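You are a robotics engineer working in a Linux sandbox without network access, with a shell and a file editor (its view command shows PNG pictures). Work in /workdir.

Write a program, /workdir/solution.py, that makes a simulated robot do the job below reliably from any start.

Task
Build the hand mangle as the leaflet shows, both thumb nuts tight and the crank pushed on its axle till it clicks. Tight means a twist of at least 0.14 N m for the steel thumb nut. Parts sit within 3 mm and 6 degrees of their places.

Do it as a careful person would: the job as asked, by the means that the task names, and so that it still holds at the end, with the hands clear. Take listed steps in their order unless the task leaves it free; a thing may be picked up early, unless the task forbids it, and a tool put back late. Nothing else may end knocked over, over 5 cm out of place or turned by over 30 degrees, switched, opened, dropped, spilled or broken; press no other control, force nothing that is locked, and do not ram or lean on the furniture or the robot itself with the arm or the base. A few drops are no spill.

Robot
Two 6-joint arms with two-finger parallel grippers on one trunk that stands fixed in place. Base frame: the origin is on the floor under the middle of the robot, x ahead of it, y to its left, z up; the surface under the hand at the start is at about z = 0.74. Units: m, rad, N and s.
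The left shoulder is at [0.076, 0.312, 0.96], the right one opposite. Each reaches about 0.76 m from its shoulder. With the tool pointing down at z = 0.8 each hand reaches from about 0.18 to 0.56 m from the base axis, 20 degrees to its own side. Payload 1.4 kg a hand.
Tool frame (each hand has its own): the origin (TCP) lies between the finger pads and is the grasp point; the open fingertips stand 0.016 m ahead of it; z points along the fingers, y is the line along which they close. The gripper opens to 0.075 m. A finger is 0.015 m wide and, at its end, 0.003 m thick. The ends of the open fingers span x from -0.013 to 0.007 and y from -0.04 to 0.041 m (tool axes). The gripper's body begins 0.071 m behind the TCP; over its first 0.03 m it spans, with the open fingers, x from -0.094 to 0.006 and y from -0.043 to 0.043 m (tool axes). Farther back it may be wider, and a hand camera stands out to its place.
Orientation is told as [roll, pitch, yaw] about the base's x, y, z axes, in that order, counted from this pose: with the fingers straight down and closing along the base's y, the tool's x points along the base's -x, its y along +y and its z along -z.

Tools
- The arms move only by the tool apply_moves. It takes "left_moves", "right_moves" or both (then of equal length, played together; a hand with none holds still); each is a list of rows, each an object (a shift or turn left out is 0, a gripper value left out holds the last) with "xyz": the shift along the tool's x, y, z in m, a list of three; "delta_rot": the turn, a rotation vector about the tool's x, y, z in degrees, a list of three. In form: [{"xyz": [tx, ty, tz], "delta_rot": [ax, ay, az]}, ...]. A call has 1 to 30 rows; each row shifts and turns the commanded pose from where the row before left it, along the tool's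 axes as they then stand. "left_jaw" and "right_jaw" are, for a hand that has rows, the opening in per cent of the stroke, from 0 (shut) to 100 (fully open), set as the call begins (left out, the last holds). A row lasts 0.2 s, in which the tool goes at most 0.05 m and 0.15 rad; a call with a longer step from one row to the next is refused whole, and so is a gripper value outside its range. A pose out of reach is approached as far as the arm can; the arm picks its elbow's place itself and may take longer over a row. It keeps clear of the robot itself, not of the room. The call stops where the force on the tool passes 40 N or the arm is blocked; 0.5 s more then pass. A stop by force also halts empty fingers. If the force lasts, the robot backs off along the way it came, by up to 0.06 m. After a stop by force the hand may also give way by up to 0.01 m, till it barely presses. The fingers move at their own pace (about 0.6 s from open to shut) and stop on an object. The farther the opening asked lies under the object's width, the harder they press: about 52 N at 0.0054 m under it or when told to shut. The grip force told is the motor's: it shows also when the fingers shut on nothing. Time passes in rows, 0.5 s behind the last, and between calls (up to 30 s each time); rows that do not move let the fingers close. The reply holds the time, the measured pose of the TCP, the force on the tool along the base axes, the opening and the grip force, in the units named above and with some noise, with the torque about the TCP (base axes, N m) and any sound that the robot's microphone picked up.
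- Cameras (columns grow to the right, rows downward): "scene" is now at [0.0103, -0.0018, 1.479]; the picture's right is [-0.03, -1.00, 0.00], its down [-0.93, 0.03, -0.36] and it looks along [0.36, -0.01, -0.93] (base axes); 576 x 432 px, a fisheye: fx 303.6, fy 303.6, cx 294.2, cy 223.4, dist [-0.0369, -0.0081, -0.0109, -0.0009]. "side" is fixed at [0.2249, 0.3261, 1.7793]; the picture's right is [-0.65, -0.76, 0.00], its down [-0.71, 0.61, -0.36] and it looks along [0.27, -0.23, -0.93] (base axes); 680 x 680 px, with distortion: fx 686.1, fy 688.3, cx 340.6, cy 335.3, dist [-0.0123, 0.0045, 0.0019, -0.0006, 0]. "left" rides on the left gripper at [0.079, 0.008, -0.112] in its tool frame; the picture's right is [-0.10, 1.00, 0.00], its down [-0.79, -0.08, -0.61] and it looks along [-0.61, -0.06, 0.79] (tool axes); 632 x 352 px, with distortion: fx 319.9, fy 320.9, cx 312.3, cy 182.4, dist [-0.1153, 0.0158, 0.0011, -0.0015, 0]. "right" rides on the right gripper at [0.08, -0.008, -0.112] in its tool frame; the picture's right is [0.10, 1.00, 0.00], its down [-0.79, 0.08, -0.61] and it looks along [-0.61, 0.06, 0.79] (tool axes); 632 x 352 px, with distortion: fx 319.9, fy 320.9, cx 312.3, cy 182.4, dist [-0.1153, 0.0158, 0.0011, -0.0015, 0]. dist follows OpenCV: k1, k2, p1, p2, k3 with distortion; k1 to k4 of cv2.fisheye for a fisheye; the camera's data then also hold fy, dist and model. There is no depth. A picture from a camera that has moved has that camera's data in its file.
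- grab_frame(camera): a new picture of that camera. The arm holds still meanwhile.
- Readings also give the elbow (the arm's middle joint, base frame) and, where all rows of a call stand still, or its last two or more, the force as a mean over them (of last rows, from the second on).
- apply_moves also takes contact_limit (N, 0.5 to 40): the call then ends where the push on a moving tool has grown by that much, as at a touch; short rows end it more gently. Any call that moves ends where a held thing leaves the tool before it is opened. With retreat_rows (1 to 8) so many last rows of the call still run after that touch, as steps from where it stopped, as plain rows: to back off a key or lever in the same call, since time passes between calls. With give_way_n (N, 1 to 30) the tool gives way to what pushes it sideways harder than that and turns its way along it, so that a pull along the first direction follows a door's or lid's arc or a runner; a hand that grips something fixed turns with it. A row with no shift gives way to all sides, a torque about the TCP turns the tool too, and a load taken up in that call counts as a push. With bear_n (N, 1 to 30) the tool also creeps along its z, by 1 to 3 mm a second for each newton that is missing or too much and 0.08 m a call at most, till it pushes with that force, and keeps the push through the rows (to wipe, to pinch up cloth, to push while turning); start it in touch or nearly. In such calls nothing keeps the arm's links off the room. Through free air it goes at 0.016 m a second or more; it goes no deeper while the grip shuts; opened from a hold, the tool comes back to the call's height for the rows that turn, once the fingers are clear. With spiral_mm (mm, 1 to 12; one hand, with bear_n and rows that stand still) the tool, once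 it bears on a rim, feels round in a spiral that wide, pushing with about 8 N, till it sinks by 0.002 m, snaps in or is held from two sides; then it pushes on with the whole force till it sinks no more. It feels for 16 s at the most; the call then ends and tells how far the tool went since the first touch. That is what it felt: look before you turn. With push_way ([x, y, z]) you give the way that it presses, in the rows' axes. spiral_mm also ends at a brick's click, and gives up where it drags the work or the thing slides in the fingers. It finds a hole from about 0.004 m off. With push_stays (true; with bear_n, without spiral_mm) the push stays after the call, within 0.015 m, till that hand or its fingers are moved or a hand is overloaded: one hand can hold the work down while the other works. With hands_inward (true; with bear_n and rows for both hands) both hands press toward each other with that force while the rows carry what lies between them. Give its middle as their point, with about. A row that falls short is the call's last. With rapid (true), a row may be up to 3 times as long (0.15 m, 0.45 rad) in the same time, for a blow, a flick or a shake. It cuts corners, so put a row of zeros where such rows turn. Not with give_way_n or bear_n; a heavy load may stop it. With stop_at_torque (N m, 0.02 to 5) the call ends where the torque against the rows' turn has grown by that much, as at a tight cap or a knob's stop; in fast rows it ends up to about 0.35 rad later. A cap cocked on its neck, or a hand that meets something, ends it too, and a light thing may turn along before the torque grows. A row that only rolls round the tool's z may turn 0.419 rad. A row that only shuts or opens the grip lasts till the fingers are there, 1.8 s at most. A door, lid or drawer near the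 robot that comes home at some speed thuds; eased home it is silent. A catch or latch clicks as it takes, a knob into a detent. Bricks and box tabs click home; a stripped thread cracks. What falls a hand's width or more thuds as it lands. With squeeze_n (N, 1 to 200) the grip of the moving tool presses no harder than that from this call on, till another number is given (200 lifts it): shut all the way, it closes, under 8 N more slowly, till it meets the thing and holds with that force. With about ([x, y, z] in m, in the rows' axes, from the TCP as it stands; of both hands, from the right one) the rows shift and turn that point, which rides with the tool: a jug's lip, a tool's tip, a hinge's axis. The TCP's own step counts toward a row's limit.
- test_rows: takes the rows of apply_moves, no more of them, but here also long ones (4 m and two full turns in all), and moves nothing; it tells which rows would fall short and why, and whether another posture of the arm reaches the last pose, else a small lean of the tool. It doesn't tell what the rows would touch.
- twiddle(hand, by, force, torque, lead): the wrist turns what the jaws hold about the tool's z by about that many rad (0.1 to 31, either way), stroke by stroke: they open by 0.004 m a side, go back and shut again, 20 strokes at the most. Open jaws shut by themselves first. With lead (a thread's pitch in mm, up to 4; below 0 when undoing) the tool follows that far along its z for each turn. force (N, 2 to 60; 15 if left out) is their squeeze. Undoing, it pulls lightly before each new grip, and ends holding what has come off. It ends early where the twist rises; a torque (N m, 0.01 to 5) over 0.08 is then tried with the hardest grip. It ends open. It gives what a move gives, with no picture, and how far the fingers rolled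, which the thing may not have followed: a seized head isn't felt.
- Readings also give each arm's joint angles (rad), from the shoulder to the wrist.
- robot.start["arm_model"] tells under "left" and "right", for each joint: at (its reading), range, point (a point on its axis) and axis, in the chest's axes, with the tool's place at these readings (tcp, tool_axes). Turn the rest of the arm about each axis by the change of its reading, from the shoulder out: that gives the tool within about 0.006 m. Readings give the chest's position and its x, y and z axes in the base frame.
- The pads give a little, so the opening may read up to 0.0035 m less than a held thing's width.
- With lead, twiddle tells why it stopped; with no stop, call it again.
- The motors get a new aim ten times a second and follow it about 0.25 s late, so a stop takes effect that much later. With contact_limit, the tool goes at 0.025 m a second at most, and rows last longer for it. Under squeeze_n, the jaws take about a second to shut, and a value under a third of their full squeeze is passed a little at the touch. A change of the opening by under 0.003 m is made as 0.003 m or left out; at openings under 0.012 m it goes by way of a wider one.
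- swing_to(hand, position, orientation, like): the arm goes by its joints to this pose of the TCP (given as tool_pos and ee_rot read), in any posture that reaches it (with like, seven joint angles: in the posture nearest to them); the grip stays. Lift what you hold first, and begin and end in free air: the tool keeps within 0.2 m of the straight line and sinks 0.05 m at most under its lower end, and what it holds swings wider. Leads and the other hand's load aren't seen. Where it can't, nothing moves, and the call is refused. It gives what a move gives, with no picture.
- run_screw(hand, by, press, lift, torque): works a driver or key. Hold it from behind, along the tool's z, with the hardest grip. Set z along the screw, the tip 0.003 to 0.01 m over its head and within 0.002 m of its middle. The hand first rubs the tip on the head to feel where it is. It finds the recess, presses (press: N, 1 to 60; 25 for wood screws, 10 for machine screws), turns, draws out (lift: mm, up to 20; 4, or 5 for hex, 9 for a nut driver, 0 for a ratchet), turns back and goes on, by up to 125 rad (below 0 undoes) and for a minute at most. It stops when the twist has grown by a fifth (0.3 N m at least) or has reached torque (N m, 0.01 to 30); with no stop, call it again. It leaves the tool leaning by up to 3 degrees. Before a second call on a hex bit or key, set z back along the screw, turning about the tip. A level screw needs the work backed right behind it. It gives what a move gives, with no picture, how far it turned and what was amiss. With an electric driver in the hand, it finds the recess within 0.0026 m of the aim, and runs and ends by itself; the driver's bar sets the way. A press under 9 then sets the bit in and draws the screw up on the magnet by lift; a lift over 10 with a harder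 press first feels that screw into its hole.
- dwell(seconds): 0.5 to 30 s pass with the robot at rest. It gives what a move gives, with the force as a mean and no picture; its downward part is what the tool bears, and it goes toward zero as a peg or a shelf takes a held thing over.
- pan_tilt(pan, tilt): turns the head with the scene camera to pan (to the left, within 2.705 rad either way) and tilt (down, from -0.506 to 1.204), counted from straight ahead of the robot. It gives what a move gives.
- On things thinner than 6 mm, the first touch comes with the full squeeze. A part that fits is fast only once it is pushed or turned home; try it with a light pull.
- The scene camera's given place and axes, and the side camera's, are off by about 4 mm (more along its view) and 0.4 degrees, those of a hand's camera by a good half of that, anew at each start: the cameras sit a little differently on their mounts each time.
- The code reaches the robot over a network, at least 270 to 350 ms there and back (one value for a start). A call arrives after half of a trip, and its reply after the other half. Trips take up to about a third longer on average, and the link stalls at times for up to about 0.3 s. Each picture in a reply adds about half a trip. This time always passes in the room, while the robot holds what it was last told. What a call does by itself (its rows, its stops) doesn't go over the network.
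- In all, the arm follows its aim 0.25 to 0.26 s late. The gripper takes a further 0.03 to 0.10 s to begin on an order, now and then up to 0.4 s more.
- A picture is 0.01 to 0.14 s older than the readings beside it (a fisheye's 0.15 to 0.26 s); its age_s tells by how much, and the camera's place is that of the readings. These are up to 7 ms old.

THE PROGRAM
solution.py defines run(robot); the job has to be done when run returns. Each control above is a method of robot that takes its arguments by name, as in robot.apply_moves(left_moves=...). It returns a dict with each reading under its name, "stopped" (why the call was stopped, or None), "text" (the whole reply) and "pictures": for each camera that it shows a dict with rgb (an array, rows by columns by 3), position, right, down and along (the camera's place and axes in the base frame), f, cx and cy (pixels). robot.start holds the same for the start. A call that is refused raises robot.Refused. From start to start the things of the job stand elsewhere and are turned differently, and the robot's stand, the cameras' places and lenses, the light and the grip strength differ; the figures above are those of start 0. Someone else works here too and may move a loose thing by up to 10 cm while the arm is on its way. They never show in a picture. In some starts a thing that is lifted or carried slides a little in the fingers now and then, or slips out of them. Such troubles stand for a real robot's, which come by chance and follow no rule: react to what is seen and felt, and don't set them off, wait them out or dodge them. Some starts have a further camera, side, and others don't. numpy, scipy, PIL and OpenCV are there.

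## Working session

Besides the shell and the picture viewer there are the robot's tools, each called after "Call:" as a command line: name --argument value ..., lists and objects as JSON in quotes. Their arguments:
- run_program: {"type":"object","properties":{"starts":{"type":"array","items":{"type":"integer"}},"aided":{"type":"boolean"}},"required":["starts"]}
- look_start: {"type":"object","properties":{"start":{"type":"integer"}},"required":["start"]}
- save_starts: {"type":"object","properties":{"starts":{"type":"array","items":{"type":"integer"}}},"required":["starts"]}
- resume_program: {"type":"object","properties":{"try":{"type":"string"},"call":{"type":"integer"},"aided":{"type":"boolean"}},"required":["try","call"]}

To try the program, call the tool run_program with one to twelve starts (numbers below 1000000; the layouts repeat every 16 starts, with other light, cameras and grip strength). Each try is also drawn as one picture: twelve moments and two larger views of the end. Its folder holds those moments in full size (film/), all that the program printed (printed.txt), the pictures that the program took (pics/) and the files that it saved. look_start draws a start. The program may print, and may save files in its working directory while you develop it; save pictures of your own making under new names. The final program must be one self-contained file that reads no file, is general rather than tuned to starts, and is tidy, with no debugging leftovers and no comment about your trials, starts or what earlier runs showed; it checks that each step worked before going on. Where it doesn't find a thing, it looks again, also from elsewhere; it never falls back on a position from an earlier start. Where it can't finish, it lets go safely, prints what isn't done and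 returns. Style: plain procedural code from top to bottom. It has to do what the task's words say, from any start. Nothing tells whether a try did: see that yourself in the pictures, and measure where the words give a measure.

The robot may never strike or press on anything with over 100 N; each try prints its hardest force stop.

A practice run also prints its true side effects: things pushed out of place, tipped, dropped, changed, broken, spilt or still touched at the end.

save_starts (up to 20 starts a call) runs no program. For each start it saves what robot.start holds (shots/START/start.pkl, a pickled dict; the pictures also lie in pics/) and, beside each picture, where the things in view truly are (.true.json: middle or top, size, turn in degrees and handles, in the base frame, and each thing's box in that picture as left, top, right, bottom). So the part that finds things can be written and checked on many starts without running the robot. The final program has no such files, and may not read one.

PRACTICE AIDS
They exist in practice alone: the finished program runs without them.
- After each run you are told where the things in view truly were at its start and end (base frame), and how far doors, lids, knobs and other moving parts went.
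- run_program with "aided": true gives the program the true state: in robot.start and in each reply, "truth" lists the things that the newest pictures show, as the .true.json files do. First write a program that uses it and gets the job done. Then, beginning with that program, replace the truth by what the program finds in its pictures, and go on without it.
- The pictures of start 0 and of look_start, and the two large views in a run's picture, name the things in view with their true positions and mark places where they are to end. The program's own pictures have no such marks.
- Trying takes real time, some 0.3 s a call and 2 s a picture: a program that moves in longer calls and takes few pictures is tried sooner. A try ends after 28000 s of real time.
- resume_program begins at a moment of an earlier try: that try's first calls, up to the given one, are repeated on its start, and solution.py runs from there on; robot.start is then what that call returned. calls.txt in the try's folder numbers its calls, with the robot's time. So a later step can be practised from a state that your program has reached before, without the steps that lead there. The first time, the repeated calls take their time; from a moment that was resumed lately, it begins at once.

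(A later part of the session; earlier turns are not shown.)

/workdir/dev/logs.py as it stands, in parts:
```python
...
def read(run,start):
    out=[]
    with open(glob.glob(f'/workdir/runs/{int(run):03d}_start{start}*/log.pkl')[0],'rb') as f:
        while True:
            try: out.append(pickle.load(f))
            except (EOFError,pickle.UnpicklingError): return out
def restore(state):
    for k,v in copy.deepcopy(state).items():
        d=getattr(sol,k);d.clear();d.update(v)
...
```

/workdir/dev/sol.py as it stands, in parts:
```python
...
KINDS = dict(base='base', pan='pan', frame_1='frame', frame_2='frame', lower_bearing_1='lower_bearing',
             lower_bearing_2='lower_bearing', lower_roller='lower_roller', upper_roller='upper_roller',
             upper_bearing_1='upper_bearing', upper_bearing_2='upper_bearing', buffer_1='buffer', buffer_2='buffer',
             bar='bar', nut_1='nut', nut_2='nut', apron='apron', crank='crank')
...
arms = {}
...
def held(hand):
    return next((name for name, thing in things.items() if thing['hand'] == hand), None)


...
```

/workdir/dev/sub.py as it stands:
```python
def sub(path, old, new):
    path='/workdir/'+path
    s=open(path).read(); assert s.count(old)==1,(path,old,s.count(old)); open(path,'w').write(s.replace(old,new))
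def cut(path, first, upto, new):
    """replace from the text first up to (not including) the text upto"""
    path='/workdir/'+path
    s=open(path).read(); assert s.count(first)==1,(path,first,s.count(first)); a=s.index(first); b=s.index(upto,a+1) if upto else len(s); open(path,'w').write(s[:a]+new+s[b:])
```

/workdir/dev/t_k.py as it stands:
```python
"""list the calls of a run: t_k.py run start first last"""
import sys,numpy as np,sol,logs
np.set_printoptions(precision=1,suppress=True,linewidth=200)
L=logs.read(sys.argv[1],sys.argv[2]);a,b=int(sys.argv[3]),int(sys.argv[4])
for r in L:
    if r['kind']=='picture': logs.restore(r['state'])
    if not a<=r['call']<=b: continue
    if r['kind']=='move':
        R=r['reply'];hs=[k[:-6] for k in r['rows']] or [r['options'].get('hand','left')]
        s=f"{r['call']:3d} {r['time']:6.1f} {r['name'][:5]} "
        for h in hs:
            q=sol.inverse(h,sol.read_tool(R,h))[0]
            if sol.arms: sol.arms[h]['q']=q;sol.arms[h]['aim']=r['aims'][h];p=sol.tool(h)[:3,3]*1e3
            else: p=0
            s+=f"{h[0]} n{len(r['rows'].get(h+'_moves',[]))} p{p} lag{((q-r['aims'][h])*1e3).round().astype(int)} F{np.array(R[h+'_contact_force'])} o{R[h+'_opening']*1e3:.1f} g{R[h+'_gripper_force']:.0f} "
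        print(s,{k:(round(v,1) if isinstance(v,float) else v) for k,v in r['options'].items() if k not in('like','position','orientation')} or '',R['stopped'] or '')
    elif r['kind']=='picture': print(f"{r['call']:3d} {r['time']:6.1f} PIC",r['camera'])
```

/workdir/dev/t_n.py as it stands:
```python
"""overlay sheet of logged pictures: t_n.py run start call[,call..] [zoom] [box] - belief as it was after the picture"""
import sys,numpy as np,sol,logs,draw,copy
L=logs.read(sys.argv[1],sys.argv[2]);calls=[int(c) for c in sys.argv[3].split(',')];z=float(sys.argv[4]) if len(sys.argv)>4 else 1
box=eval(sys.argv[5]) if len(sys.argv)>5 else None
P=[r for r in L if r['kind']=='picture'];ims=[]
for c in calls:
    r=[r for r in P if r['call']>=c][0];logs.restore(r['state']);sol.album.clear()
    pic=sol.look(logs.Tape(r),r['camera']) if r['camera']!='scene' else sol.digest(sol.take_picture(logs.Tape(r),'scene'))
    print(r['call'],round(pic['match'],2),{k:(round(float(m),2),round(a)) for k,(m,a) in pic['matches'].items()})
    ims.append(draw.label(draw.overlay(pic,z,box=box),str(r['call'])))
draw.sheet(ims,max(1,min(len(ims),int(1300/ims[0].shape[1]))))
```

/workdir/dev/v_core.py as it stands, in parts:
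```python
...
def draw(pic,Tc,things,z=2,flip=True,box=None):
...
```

View /workdir/runs/012_start7/film.png

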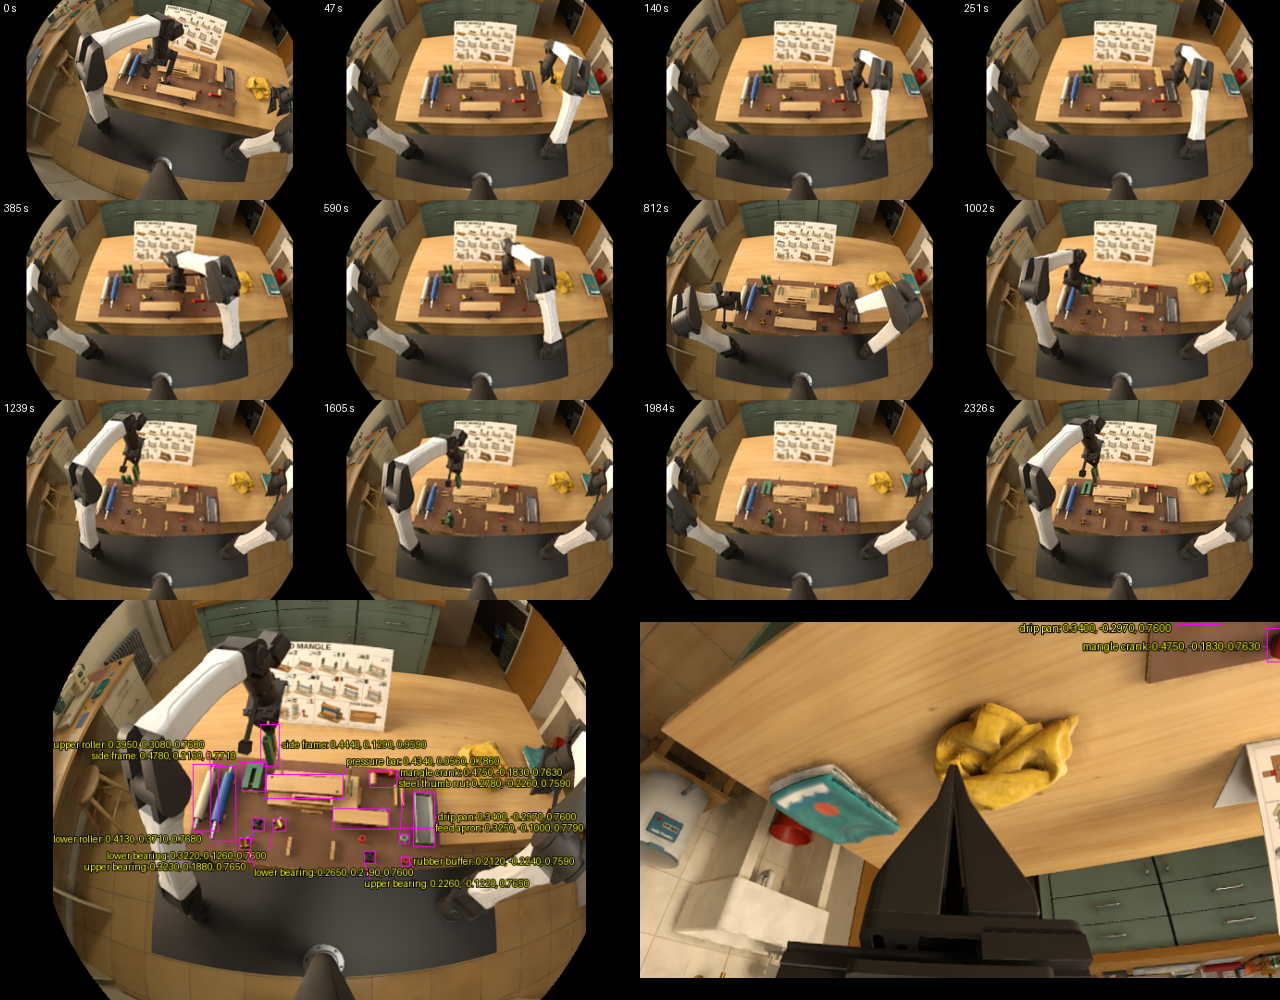

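```bash
cd /workdir/dev; sed -n '1,/DRAG/p' ../runs/012_start7/say.txt | grep -v haul | cut -c1-210 | head -100
```

```text
[10 20s]  retrace upper_roller [3.8 0.1]
[17 36s]  retrace lower_roller [4.7 0.3]
[19 40s]  retrace lower_roller [7.3 0.4]
[21 44s]  retrace bar [9.3 1. ]
[27 58s]  retrace lower_roller [7.7 0.4]
[27 58s] find pan True [  -1.7 -335.5    9. ] true [   0. -335.    9.] yaw 0.0 tilt 0 est-true [-1.7 -0.5  0. ]
[27 58s] find apron True [  -0.2 -255.    27.9] true [   0. -255.   28.] yaw 0.0 tilt 0 est-true [-0.2  0.  -0.1]
[27 58s] find crank True [-136.9 -240.5   11.9] true [-137. -240.   12.] yaw -90.0 tilt 90 est-true [ 0.1 -0.5 -0.1]
[27 58s] find upper_bearing_1 True [-132.    42.7   13.9] true [-132.   43.   14.] yaw 91.0 tilt 0 est-true [-0.  -0.3 -0.1]
[27 58s] find upper_bearing_2 True [-247.4  -58.1   13.9] true [-247.  -58.   14.] yaw -26.0 tilt 0 est-true [-0.4 -0.1 -0.1]
[27 58s] find lower_bearing_1 True [-129.8   87.8    9.4] true [-130.   88.    9.] yaw -150.0 tilt 0 est-true [ 0.2 -0.2  0.4]
[27 58s] find lower_bearing_2 True [-197.1  174.8    9.4] true [-197.  175.    9.] yaw 12.0 tilt 0 est-true [-0.1 -0.2  0.4]
[27 58s] find nut_1 True [ -64.8 -203.1    8.5] true [ -65. -203.    8.] yaw -69.0 tilt 0 est-true [ 0.2 -0.1  0.5]
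[29 91s]  retrace lower_roller [6.9 0.4]
[29 91s]  retrace bar [ 6.8 10.2]
[29 91s] find nut_2 True [-162.9 -381.     8.5] true [-164. -378.    8.] yaw 159.0 tilt 0 est-true [ 1.1 -3.   0.5]
[29 91s] find buffer_1 True [-203.6 -272.     8. ] true [-204. -271.    8.] yaw 14.0 tilt 0 est-true [ 0.4 -1.   0. ]
[29 91s] find buffer_2 True [-150.3 -148.1    8. ] true [-150. -148.    8.] yaw -1.0 tilt 0 est-true [-0.3 -0.1  0. ]
[29 91s] missing []
[29 91s] STAGE pan [  -1.7 -335.     9. ] up [0. 0. 1.] ('right', np.float64(5.9), array([ -72., -330.,    0.]), array([0., 0., 1.]), 20, 20)
[35 114s]  pick True o 55.6
[43 126s]  laid [ -76.2 -328.8    9. ] true [ -75. -328.    9.] yaw 0.0 tilt 0 est-true [-1.2 -0.8 -0. ]
[43 126s] STAGE pan [ -76.2 -328.8    9. ] up [-0.  0.  1.] ('right', np.float64(6.3), array([ -72., -330.,    0.]), array([0., 0., 1.]), 10, 10)
[51 148s]  pick True o 2.1
[59 160s]  laid [ -74.5 -331.3    9. ] true [ -73. -331.    9.] yaw 0.0 tilt 0 est-true [-1.5 -0.3  0. ]
[59 160s] STAGE pan [ -74.5 -331.3    9. ] up [-0. -0.  1.] ('right', np.float64(6.3), array([ -72., -330.,    0.]), array([0., 0., 1.]), 20, 20)
[65 175s]  pick True o 2.1
[73 187s]  laid [ -74.3 -330.9    9. ] true [ -73. -330.    9.] yaw 0.0 tilt 0 est-true [-1.3 -0.9 -0. ]
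[73 187s] STAGE pan [ -74.3 -330.9    9. ] up [-0. -0.  1.] ('right', np.float64(6.3), array([ -72., -330.,    0.]), array([0., 0., 1.]), 20, 20)
[80 205s]  pick True o 2.1
[88 216s]  laid [ -71.9 -328.4    9. ] true [ -69. -328.    9.] yaw 0.0 tilt 0 est-true [-2.9 -0.4 -0. ]
[88 216s] STAGE pan [ -71.9 -328.4    9. ] up [-0. -0.  1.] ('right', np.float64(6.3), array([ -72., -330.,    0.]), array([0., 0., 1.]), 10, 10)
[96 239s]  pick True o 2.1
[104 251s]  laid [ -73.7 -331.9    9. ] true [ -72. -331.    9.] yaw 0.0 tilt 0 est-true [-1.7 -0.9  0. ]
[104 251s] STAGE pan [ -73.7 -331.9    9. ] up [-0. -0.  1.] ('right', np.float64(5.9), array([ -72., -330.,    0.]), array([0., 0., 1.]), 20, 20)
[112 272s]  pick True o 55.6
[120 284s]  laid [ -72.1 -330.7    9. ] true [ -71. -331.    9.] yaw 0.0 tilt 0 est-true [-1.1  0.3 -0. ]
[120 284s] STAGE apron [   0.  -255.5   27.9] up [-0. -0.  1.] ('right', np.float64(6.5), array([-104., -138.,    0.]), array([0., 0., 1.]), 10, 10)
[126 300s]  pick True o 39.2
[134 314s]  laid [-104.8 -138.8   27.8] true [-105. -138.   28.] yaw 90.0 tilt 0 est-true [ 0.2 -0.8 -0.2]
[134 314s] STAGE apron [-104.8 -138.8   27.8] up [ 0. -0.  1.] ('right', np.float64(6.6), array([-104., -138.,    0.]), array([0., 0., 1.]), 0, 0)
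[140 329s]  pick True o 39.2
[148 340s]  laid [-105.9 -136.9   27.8] true [-106. -137.   28.] yaw 90.0 tilt 0 est-true [ 0.1  0.1 -0.2]
[148 340s] STAGE apron [-105.9 -136.9   27.8] up [ 0. -0.  1.] ('right', np.float64(6.6), array([-104., -138.,    0.]), array([0., 0., 1.]), 0, 0)
[154 354s]  pick True o 39.2
[162 366s]  laid [-103.9 -138.    27.8] true [-104. -138.   28.] yaw 90.0 tilt 0 est-true [ 0.1 -0.  -0.2]
[162 366s] STAGE apron [-103.9 -138.    27.8] up [ 0. -0.  1.] ('right', np.float64(6.6), array([-104., -138.,    0.]), array([0., 0., 1.]), 0, 0)
[168 380s]  pick True o 39.2
[176 392s]  retrace crank [6.8 0.1]
[176 392s]  laid [-104.3 -139.3   27.8] true [-104. -140.   28.] yaw 90.0 tilt 0 est-true [-0.3  0.7 -0.2]
[176 392s] STAGE apron [-104.3 -139.3   27.8] up [ 0. -0.  1.] ('right', np.float64(6.6), array([-104., -138.,    0.]), array([0., 0., 1.]), 0, 0)
[184 414s]  pick True o 39.2
[192 425s]  laid [-104.7 -138.5   27.8] true [-105. -138.   28.] yaw 90.0 tilt 0 est-true [ 0.3 -0.5 -0.2]
[192 425s] STAGE apron [-104.7 -138.5   27.8] up [ 0. -0.  1.] ('right', np.float64(6.6), array([-104., -138.,    0.]), array([0., 0., 1.]), 0, 0)
[198 439s]  pick True o 39.2
[206 451s]  laid [-103.5 -136.9   27.8] true [-104. -137.   28.] yaw 90.0 tilt 0 est-true [ 0.5  0.1 -0.2]
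[206 451s] STAGE crank [-137.  -240.4   12.1] up [-1.  0.  0.] ('right', np.float64(6.4), array([-138., -172.,   12.]), array([-1.,  0.,  0.]), 20, 20)
[209 458s]  retrace bar [3.2 1.1]
[209 458s]  retrace apron [7.4 1.8]
[212 467s]  pick True o 7.3
[214 472s]  retrace bar [5.5 4. ]
[220 482s]  retrace bar [10.2  4.1]
[220 482s]  retrace pan [ 9.1 15. ]
[220 482s]  laid [-169.7 -202.5   12. ] true [-170. -203.   12.] yaw -180.0 tilt 90 est-true [ 0.3  0.5 -0. ]
[220 482s] STAGE crank [-169.7 -202.5   12. ] up [-1.  0.  0.] ('right', np.float64(6.5), array([  86., -232.,   12.]), array([-1.,  0.,  0.]), 20, 20)
[228 507s]  pick True o 22.7
[230 512s]  retrace pan [6.2 0.1]
[236 522s]  retrace pan [6.6 0.1]
[236 522s]  laid [  64.3 -201.4   12. ] true [  64. -201.   12.] yaw 90.0 tilt 90 est-true [ 0.3 -0.4 -0. ]
[236 522s] STAGE crank [  64.3 -201.4   12. ] up [-1. -0. -0.] ('right', np.float64(6.6), array([  86., -232.,   12.]), array([-1.,  0.,  0.]), 20, 20)
[239 528s]  retrace pan [5.3 0.1]
[244 544s]  pick True o 22.7
[246 545s]  retrace pan [4.5 0.1]
[252 556s]  retrace crank [10.5 14.9]
[252 556s]  laid [  71.9 -195.8   11.7] true [  71. -196.   12.] yaw 90.0 tilt 90 est-true [ 0.9  0.2 -0.3]
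[252 556s] STAGE crank [  71.9 -195.8   11.7] up [-1.  0. -0.] ('right', np.float64(6.2), array([  86., -232.,   12.]), array([-1.,  0.,  0.]), 20, 20)
[253 559s] Stopped in come_to off course
[257 565s] freed
[257 565s] STAGE crank [  71.9 -195.8   11.7] up [-1.  0. -0.] ('right', np.float64(6.2), array([  86., -232.,   12.]), array([-1.,  0.,  0.]), 20, 20)
[261 572s]  retrace pan [0.5 0.1]
[266 589s]  pick True o 22.7
[268 590s]  retrace pan [4.2 0.4]
[274 601s]  retrace pan [5.1 0.2]
[274 601s]  laid [  56.5 -205.1   12. ] true [  56. -205.   12.] yaw 90.0 tilt 90 est-true [ 0.5 -0.1 -0. ]
[274 601s] STAGE crank [  56.5 -205.1   12. ] up [-1. -0. -0.] ('right', np.float64(6.6), array([  86., -232.,   12.]), array([-1.,  0.,  0.]), 20, 20)
[277 607s]  retrace pan [6.7 0.2]
[280 616s]  pick True o 22.7
[282 617s]  retrace pan [6.  0.1]
[288 627s]  retrace pan [5.5 0.2]
[288 627s]  laid [  54.2 -203.9   12. ] true [  53. -203.   12.] yaw 90.0 tilt 90 est-true [ 1.2 -0.9 -0. ]
[288 627s] STAGE upper_bearing_1 [-131.9   42.5   14.1] up [ 0. -0.  1.] ('left', np.float64(6.4), array([-136.,  150.,    0.]), array([0., 0., 1.]), 0, 0)
[292 644s]  retrace apron [5.2 0.4]
[295 652s]  pick True o 24.8
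[297 657s]  retrace lower_roller [5.1 8.1]
[297 657s]  retrace apron [2.2 0.1]
[303 668s]  laid [-136.3  149.9   13.9] true [-136.  150.   14.] yaw 179.0 tilt 0 est-true [-0.3 -0.1 -0.1]
[303 668s] STAGE upper_bearing_2 [-246.9  -58.3   14. ] up [0. 0. 1.] ('right', np.float64(6.4), array([-200., -170.,    0.]), array([0., 0., 1.]), 30, 30)
[310 692s]  pick True o 24.8
[312 694s]  retrace apron [6.8 9.7]
[318 705s]  laid [-200.6 -169.4   13.9] true [-201. -169.   14.] yaw 0.0 tilt 0 est-true [ 0.4 -0.4 -0.1]
```

```bash
cd /workdir/dev; ls -l --time-style=full-iso ../runs/012_start1/ ../runs/012_start7/ | cut -c30-; ls -l --time-style=full-iso ../solution.py; python3 t_n.py 12 1 173,216 2; sed -n '1,/DRAG/p' ../runs/012_start7/say.txt | grep -v haul | cut -c1-210 | tail -n +101
```

```text
8629 1970-01-01 00:00:00.000000000 +0000 calls.txt
4096 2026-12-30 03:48:23.915139056 +0000 film
2117 1970-01-01 00:00:00.000000000 +0000 film.png
5387 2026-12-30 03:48:03.222512515 +0000 log.pkl
2288 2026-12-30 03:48:02.767269836 +0000 pics
   0 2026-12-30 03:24:15.251069800 +0000 printed.txt
8186 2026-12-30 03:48:03.222512515 +0000 say.txt
5298 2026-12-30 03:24:14.947375002 +0000 solution.py



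26055 1970-01-01 00:00:00.000000000 +0000 calls.txt
 4096 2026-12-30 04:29:56.447258214 +0000 film
50255 1970-01-01 00:00:00.000000000 +0000 film.png
14635 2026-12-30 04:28:54.501421180 +0000 log.pkl
24576 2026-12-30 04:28:51.514531309 +0000 pics
    0 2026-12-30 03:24:15.065900689 +0000 printed.txt
18225 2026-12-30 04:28:54.501421180 +0000 say.txt
05298 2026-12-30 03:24:14.767212614 +0000 solution.py
-rw-r--r-- 1 agent agent 105298 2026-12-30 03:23:43.108478179 +0000 ../solution.py
173 0.85 {'board': (0.95, 69), 'base': (0.9, 4), 'frame_1': (0.85, 116), 'frame_2': (0.9, 94), 'apron': (0.73, 25)}
220 0.79 {'board': (0.9, 102), 'base': (0.68, 43), 'frame_1': (0.77, 99), 'frame_2': (0.86, 187), 'lower_roller': (0.78, 27), 'upper_roller': (0.65, 38), 'pan': (0.73, 104)}
[318 705s] STAGE nut_2 [-163.  -381.     8.5] up [0. 0. 1.] ('right', np.float64(6.7), array([-136., -266.,    0.]), array([0., 0., 1.]), 0, 0)
[321 714s]  retrace pan [6.5 4.6]
[326 730s]  pick True o 23.8
[328 732s]  retrace pan [5.6 6.8]
[334 743s]  retrace buffer_1 [11.3  0.9]
[334 743s]  laid [-137.8 -267.4    8.5] true [-138. -267.    8.] yaw 145.0 tilt 0 est-true [ 0.2 -0.4  0.5]
[343 768s]  retrace apron [6.2 2.3]
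[366 810s] DRAG True 3.768079589305449 [ 443.2   27.8  751.8    0.     0.  -100.2] None [442.   25.1 751. ]
```

View /workdir/v/a.png

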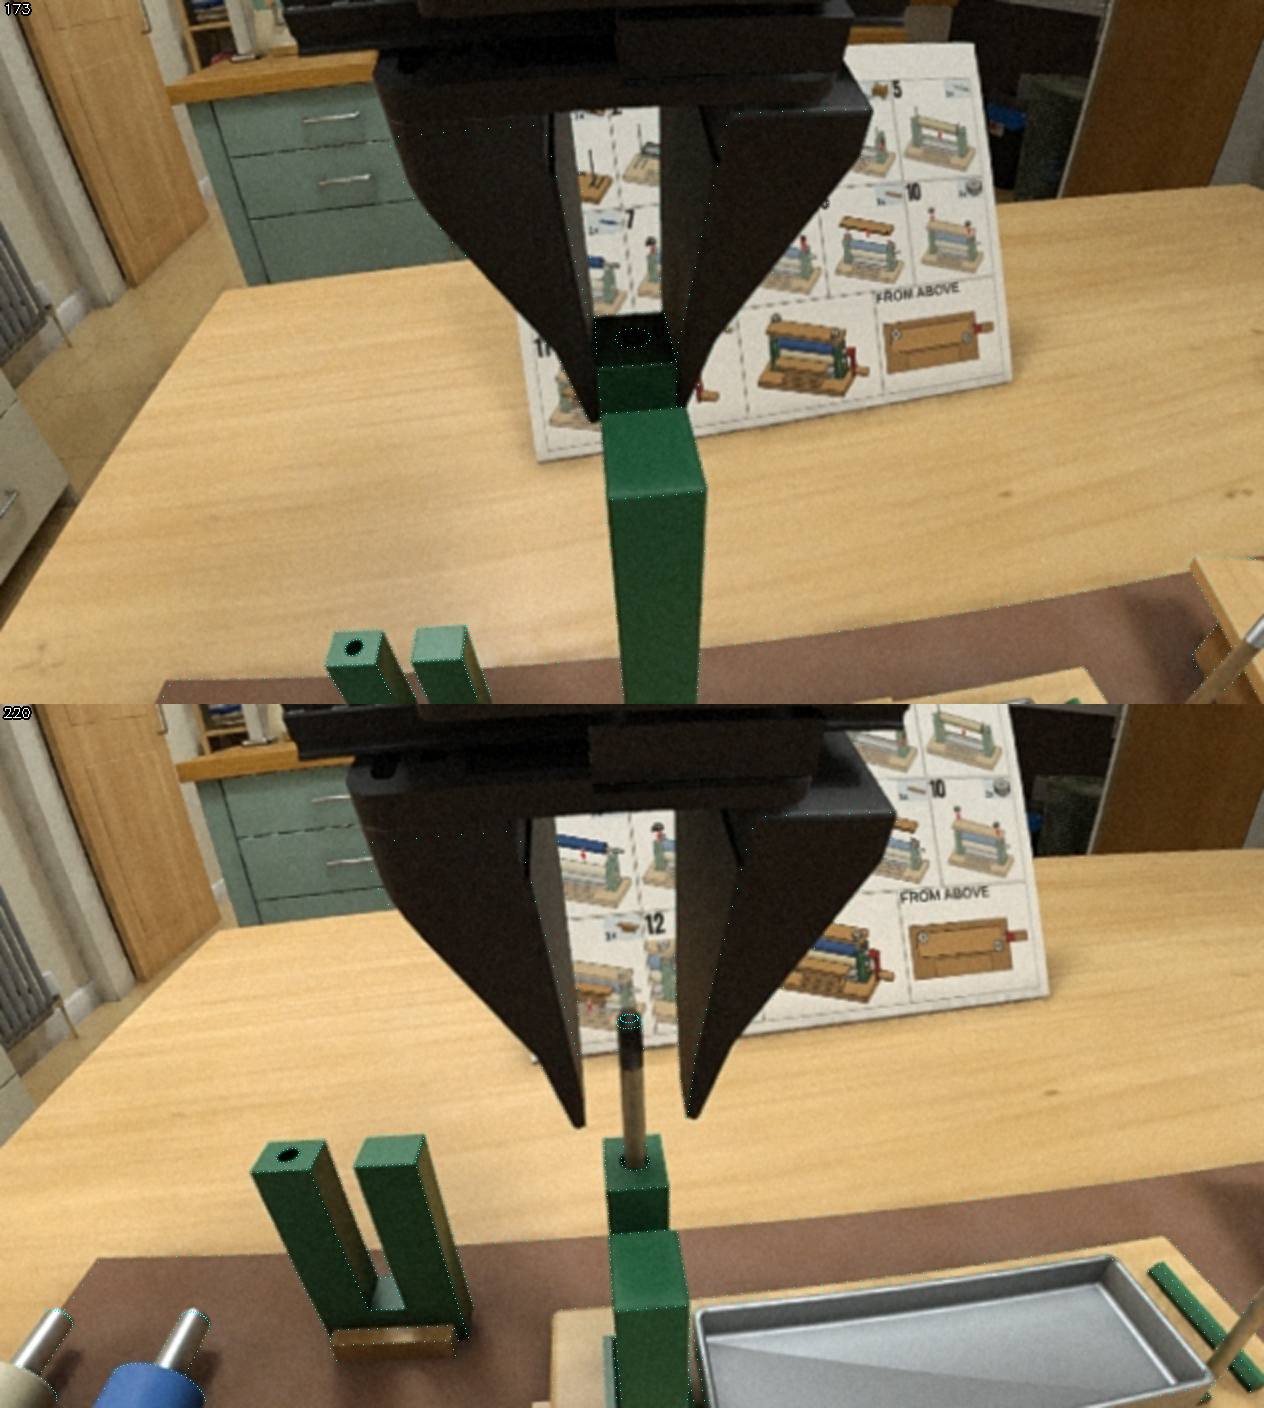

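```bash
cd /workdir/dev; python3 t_k.py 12 1 171 187 | cut -c1-130;python3 t_k.py 12 1 206 220 | cut -c1-130; python3 t_k.py 12 1 132 140 | cut -c1-130
cat > t_p.py <<'E'
"""mean vertical force reading by held part: t_p.py run starts"""
import sys,numpy as np,sol,logs,collections
D=collections.defaultdict(list)
for st in sys.argv[2:]:
    L=logs.read(sys.argv[1],st);last=None
    for r in L:
        if r['kind']=='move': last=r
        if r['kind']=='picture' and r['camera']!='scene':
            logs.restore(r['state']);h=r['camera'];n=sol.held(h)
            a=sol.arms[h];D[sol.KINDS.get(n)].append(np.r_[last['reply'][h+'_contact_force'],(a['q']-a['aim'])*1e3])
np.set_printoptions(precision=1,suppress=True,linewidth=200)
for k,v in D.items(): print(k,len(v),np.median(v,0))
E
python3 t_p.py 12 1 7
```

```text
171  415.2 PIC left
172  418.9 apply l n12 p[ 15.   96.8 253. ] lag[ -9  31   8   8 -19 -16] F[ 4.4 -2.6  0.2] o15.6 g56   
173  418.9 PIC left
174  421.2 apply l n5 p[ 14.6  97.  242.6] lag[ -9  37  -5  17 -17 -16] F[ 3.6 -2.2 -0.6] o15.6 g56   
175  423.5 apply l n7 p[ 13.8  97.5 218.1] lag[ -9  21  -3  17 -17 -15] F[ 2.5 -0.2  0.3] o15.6 g56   
176  425.3 apply l n5 p[ 13.5  97.5 214. ] lag[ -7  13  -4  -7 -13  -8] F[ 3.2 -1.1 -0.8] o15.6 g56   
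177  427.7 apply l n8 p[ 13.8  97.6 185.8] lag[ -9  32  -5  15 -17 -13] F[ 3.1 -1.5 -1.4] o15.6 g56   
178  429.9 apply l n7 p[ 14.1  97.3 160.5] lag[ -8 -14  -3  14 -17 -13] F[ 0.1  0.9 -0.6] o15.6 g56   
179  431.7 apply l n5 p[ 13.7  97.1 152.9] lag[ -7 -15  -8  -6 -13  -8] F[-0.6  0.4 -1.4] o15.6 g56   
180  433.9 apply l n7 p[ 14.1  96.8 127.5] lag[ -7 -18   1  12 -15 -11] F[ 0.1  1.2 -1.2] o15.6 g56   
181  435.8 apply l n5 p[ 13.5  96.5 120.4] lag[ -8 -16  -8  -6 -16 -11] F[ 0.6 -0.6 -0.8] o15.6 g56   
182  437.6 apply l n5 p[ 13.5  96.4 116.4] lag[ -8 -13  -7  23 -17 -11] F[ 0.2 -0.3  2.9] o15.6 g56   
183  439.4 apply l n5 p[ 13.2  96.3 115.9] lag[ -8 -29 -14   4 -17 -17] F[1.  0.2 5.5] o15.6 g56   
184  441.2 apply l n5 p[ 13.1  96.1 114.8] lag[ -9 -50 -24  -8 -16 -15] F[-1.1  1.3  7.3] o15.6 g56   
185  443.0 apply l n5 p[ 13.1  95.9 114. ] lag[ -8 -71 -39 -16 -15 -18] F[ 0.2  1.4 12.7] o15.6 g56   
186  443.0 PIC left
187  448.6 apply l n21 p[ 12.3  98.3 260.4] lag[ -1 -16  26 -10   8   3] F[-3.8  2.2 -4.4] o15.6 g56   
206  481.4 apply l n12 p[ 15.1  98.  253.1] lag[-11  38  -9  22 -18 -12] F[ 3.7 -1.4 -0.7] o15.6 g56   
207  481.4 PIC left
208  483.8 apply l n5 p[ 14.8  97.6 242.5] lag[-11  41 -11  25 -17 -13] F[ 4.4 -0.4 -0.4] o15.6 g56   
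209  486.0 apply l n7 p[ 14.2  97.9 212.9] lag[-11  32   0  17 -17 -12] F[ 2.9 -1.6 -1.4] o15.6 g56   
210  488.2 apply l n7 p[ 13.6  98.1 183.7] lag[-11  33  -4  20 -17 -12] F[ 3.7 -1.4 -0.6] o15.6 g56   
211  490.6 apply l n8 p[ 13.4  98.  157.9] lag[-10 -16  -7  23 -16 -12] F[ 0.9 -0.2 -1.3] o15.6 g56   
212  492.4 apply l n5 p[ 12.2  98.4 148.3] lag[-11 -23   2 -12 -17 -11] F[ 0.4  0.2 -1.3] o15.6 g56   
213  494.6 apply l n7 p[ 12.8  98.4 121.9] lag[-11 -14 -13  26 -15 -10] F[ 0.4  0.6 -1. ] o15.6 g56   
214  496.4 apply l n5 p[ 12.6  98.2 113.6] lag[-10 -21  -5 -12 -15  -7] F[1.5 1.  3.1] o15.6 g56   
215  498.2 apply l n5 p[ 12.7  98.1 113.7] lag[-11 -10 -13  27 -17 -12] F[1.5 0.  3.3] o15.6 g56   
216  500.0 apply l n5 p[ 13.   97.5 112.8] lag[ -9 -30 -20   8 -14 -11] F[1.9 0.3 7.9] o15.6 g56   
217  501.2 apply l n2 p[ 13.   98.2 112.8] lag[-6 12  6  6 -6 -5] F[ 0.9 -0.3 -0.8] o15.6 g56   
218  502.6 apply l n2 p[ 13.1  98.3 113. ] lag[-6 12  5  7 -6 -5] F[ 1.9  0.  -0.3] o22.7 g0  {'left_jaw': 30.1} 
219  504.7 apply l n6 p[  3.5  97.6 154.6] lag[-11  21  18 -12 -13 -12] F[-0.1  0.  -1.4] o22.7 g0   
220  504.7 PIC left
132  339.3 apply r n13 p[ 26.  -20.9  60.2] lag[  0 -12   0   3  -7 -10] F[ 0.   0.2 -0.9] o2.2 g56   
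133  339.3 PIC right
134  341.6 apply r n5 p[ 26.9 -19.6  52.6] lag[  1 -19   0   2  -6 -10] F[ 0.3  0.  -0.8] o2.2 g56   
135  343.4 apply r n5 p[ 27.  -20.3  51.1] lag[  0 -36 -11   2 -15  -8] F[-1.2 -0.1  4.8] o2.2 g56   
136  345.2 apply r n5 p[ 27.9 -21.4  50.5] lag[ -1 -60 -28   4 -26  -5] F[-1.5  0.2 10.3] o2.2 g56   
137  347.1 apply r n5 p[ 27.  -20.8  49.7] lag[  1 -83 -42   6 -37  -3] F[-0.6  0.8 14.6] o2.2 g56   
138  347.1 PIC right
139  347.1 PIC right
140  350.7 apply r n4 p[ 28.1 -21.4  66.9] lag[  0  16  11 -13  -7 -10] F[-2.2 -1.1 -1. ] o2.2 g57   
None 165 [ 0.   0.1  0.  -1.1  3.7 -3.8  4.1 -7.2 -5.2]
upper_bearing 3 [ -0.5  -0.2   0.1   1.8 -19.9   8.5   4.3   9.7  11.3]
lower_bearing 11 [ -0.4   0.1   0.   -1.  -21.3 -12.4  34.6 -21.7 -10.6]
buffer 1 [  0.6  -0.5  -0.4  -4.5 -13.7  -2.7  10.2  17.3  12.4]
pan 65 [ -2.4   0.2   0.9   2.2  -9.1 -13.   80.4 -31.4  20.7]
frame 154 [  2.9  -1.    0.4 -13.1  39.8 -20.5  18.6 -17.7 -17.9]
lower_roller 10 [-2.1  0.8 -2.4  2.4 -8.   8.8 39.2 -8.7 -8. ]
apron 6 [  1.4   0.5  -1.   -0.2  49.3 -19.9   5.   -1.7  12.1]
crank 5 [  0.6   0.2  -1.    3.8  28.7 -25.9  16.3 -10.5   3.8]
nut 1 [ -2.4  -1.5  -0.2   1.  -26.   36.3 -10.8  -9.8 -11.4]
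```

```bash
cd /workdir/dev; python3 t_n.py 12 7 321,328,369,379 1
```

```text
321 0.65 {'board': (0.74, 57), 'base': (0.59, 51), 'pan': (0.31, 100), 'apron': (0.77, 67), 'upper_bearing_2': (0.86, 45), 'nut_1': (0.76, 24), 'nut_2': (0.55, 47), 'buffer_1': (0.83, 60), 'buffer_2': (0.91, 46)}
328 0.7 {'board': (0.89, 102), 'base': (0.73, 97), 'bar': (0.95, 37), 'pan': (0.33, 130), 'apron': (0.63, 61), 'upper_bearing_2': (0.82, 135), 'nut_1': (0.53, 2), 'nut_2': (0.77, 52), 'buffer_1': (0.89, 15), 'buffer_2': (0.89, 58)}
370 0.78 {'board': (0.81, 179), 'base': (0.71, 77), 'frame_1': (0.78, 25), 'upper_roller': (0.81, 67), 'bar': (0.92, 116), 'apron': (0.36, 62), 'crank': (0.2, 2), 'upper_bearing_1': (0.8, 36), 'upper_bearing_2': (0.82, 95), 'lower_bearing_1': (0.83, 53), 'lower_bearing_2': (0.69, 47), 'nut_1': (0.9, 24), 'nut_2': (0.89, 34), 'buffer_1': (0.83, 53), 'buffer_2': (0.94, 38), 'lower_roller': (0.75, 31)}
379 0.67 {'board': (0.82, 61), 'base': (0.25, 83), 'bar': (0.03, 109), 'upper_bearing_1': (0.83, 85), 'lower_bearing_1': (0.81, 123), 'lower_bearing_2': (0.74, 12), 'pan': (0.13, 99)}
```

View /workdir/v/a.png

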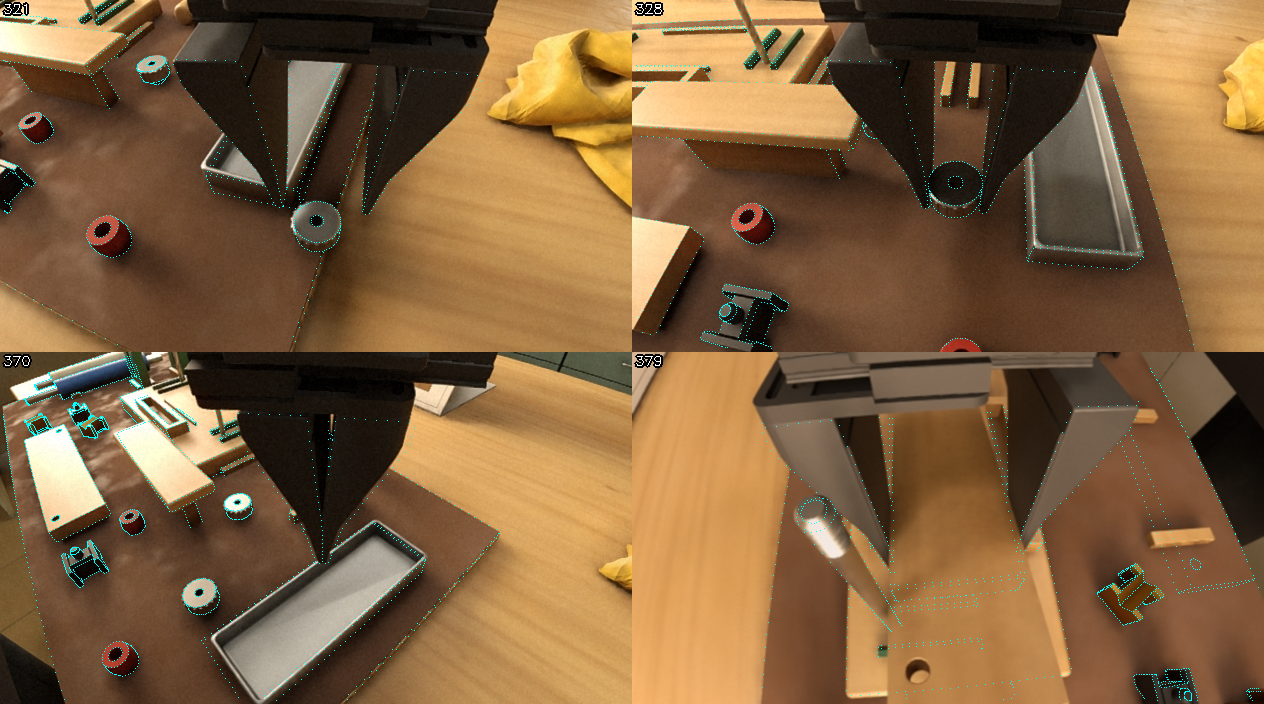

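```bash
cd /workdir/dev; cat draw.py; python3 t_n.py 12 7 328 5 "(380,150,530,280)"; cp ../v/a.png ../v/b.png;  python3 t_n.py 12 1 220 4 "(340,160,632,352)"; python3 -c "
from PIL import Image
a=Image.open('../v/b.png');b=Image.open('../v/a.png');c=Image.new('RGB',(max(a.width,b.width),a.height+b.height));c.paste(a,(0,0));c.paste(b,(0,a.height));c.save('../v/a.png')"
```

```text
import cv2, numpy as np
import sol
def overlay(pic, z=2, names=None, extra=None, box=None):
    a=cv2.resize(pic['rgb'][...,::-1],None,fx=z,fy=z,interpolation=cv2.INTER_CUBIC)
    posed=sol.bodies(pic)
    if extra: posed.update(extra)
    seen=sol.visible_edges(pic,posed,names or [n for n in posed if n!='palm'])
    for n,i in seen.items():
        uv=sol.project(pic,sol.move(posed[n][1],posed[n][0]['edges'][i,:3]))
        col=(0,255,255) if extra and n in extra else (255,255,0)
        for u,v in ((uv+.5)*z-.5).round().astype(int): a[v:v+1+(z>2),u:u+1+(z>2)]=col
    if box is not None: a=a[max(0,int(box[1]*z)):int(box[3]*z),max(0,int(box[0]*z)):int(box[2]*z)]
    return np.ascontiguousarray(a[::-1,::-1] if pic['hand'] else a)
def sheet(ims,n,out='/workdir/v/a.png'):
    h=max(i.shape[0] for i in ims);w=max(i.shape[1] for i in ims)
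    ims=[cv2.copyMakeBorder(i,0,h-i.shape[0],0,w-i.shape[1],cv2.BORDER_CONSTANT) for i in ims]
    while len(ims)%n: ims.append(np.zeros_like(ims[0]))
    cv2.imwrite(out,np.vstack([np.hstack(ims[i:i+n]) for i in range(0,len(ims),n)]))
def label(a,t):
    cv2.putText(a,t,(3,13),cv2.FONT_HERSHEY_SIMPLEX,.45,(0,0,0),3);cv2.putText(a,t,(3,13),cv2.FONT_HERSHEY_SIMPLEX,.45,(255,255,255),1);return a
328 0.7 {'board': (0.89, 102), 'base': (0.73, 97), 'bar': (0.95, 37), 'pan': (0.33, 130), 'apron': (0.63, 61), 'upper_bearing_2': (0.82, 135), 'nut_1': (0.53, 2), 'nut_2': (0.77, 52), 'buffer_1': (0.89, 15), 'buffer_2': (0.89, 58)}
220 0.79 {'board': (0.9, 102), 'base': (0.68, 43), 'frame_1': (0.77, 99), 'frame_2': (0.86, 187), 'lower_roller': (0.78, 27), 'upper_roller': (0.65, 38), 'pan': (0.73, 104)}
```

View /workdir/v/a.png

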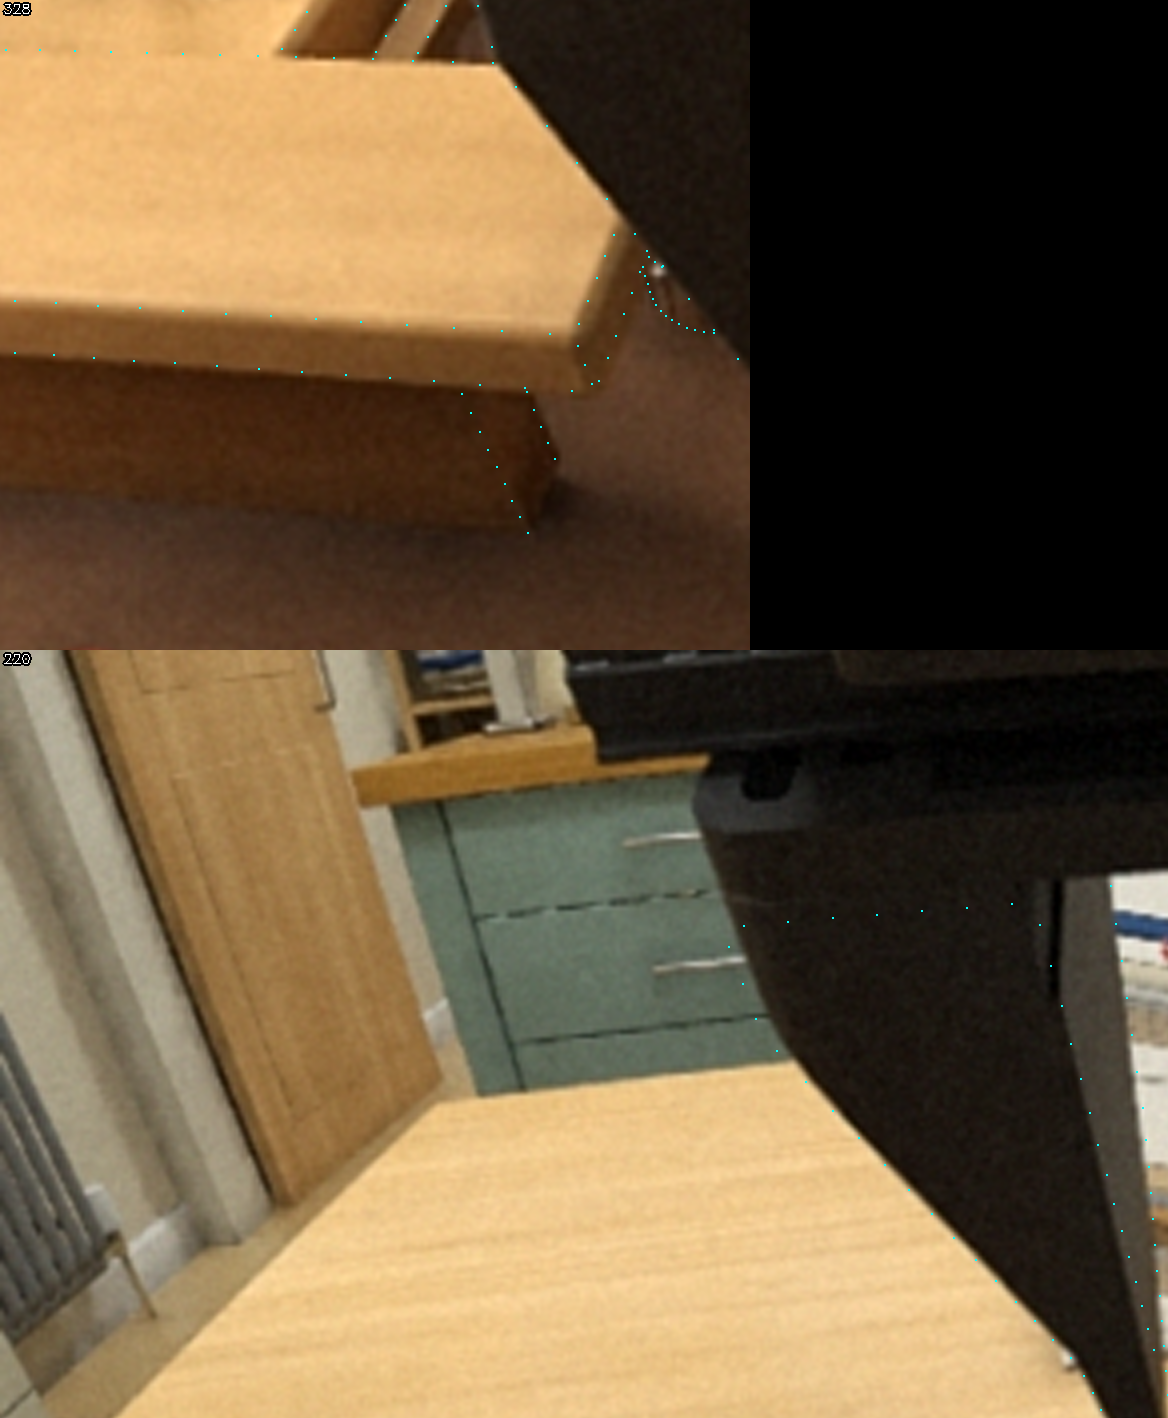

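```bash
cd /workdir/dev; python3 - <<'E'
from sub import *
cut('dev/draw.py',"    if box is not None","def sheet",'''    a=a[::-1,::-1] if pic['hand'] else a
    if box is not None: a=a[max(0,int(box[1]*z)):int(box[3]*z),max(0,int(box[0]*z)):int(box[2]*z)]
    return np.ascontiguousarray(a)
''')
E
python3 t_n.py 12 7 328 5 "(380,170,530,280)"; cp ../v/a.png ../v/b.png;  python3 t_n.py 12 1 220 4 "(330,255,632,352)"; python3 -c "
from PIL import Image
a=Image.open('../v/b.png');b=Image.open('../v/a.png');c=Image.new('RGB',(max(a.width,b.width),a.height+b.height));c.paste(a,(0,0));c.paste(b,(0,a.height));c.save('../v/a.png')"
```

```text
328 0.7 {'board': (0.89, 102), 'base': (0.73, 97), 'bar': (0.95, 37), 'pan': (0.33, 130), 'apron': (0.63, 61), 'upper_bearing_2': (0.82, 135), 'nut_1': (0.53, 2), 'nut_2': (0.77, 52), 'buffer_1': (0.89, 15), 'buffer_2': (0.89, 58)}
220 0.79 {'board': (0.9, 102), 'base': (0.68, 43), 'frame_1': (0.77, 99), 'frame_2': (0.86, 187), 'lower_roller': (0.78, 27), 'upper_roller': (0.65, 38), 'pan': (0.73, 104)}
```

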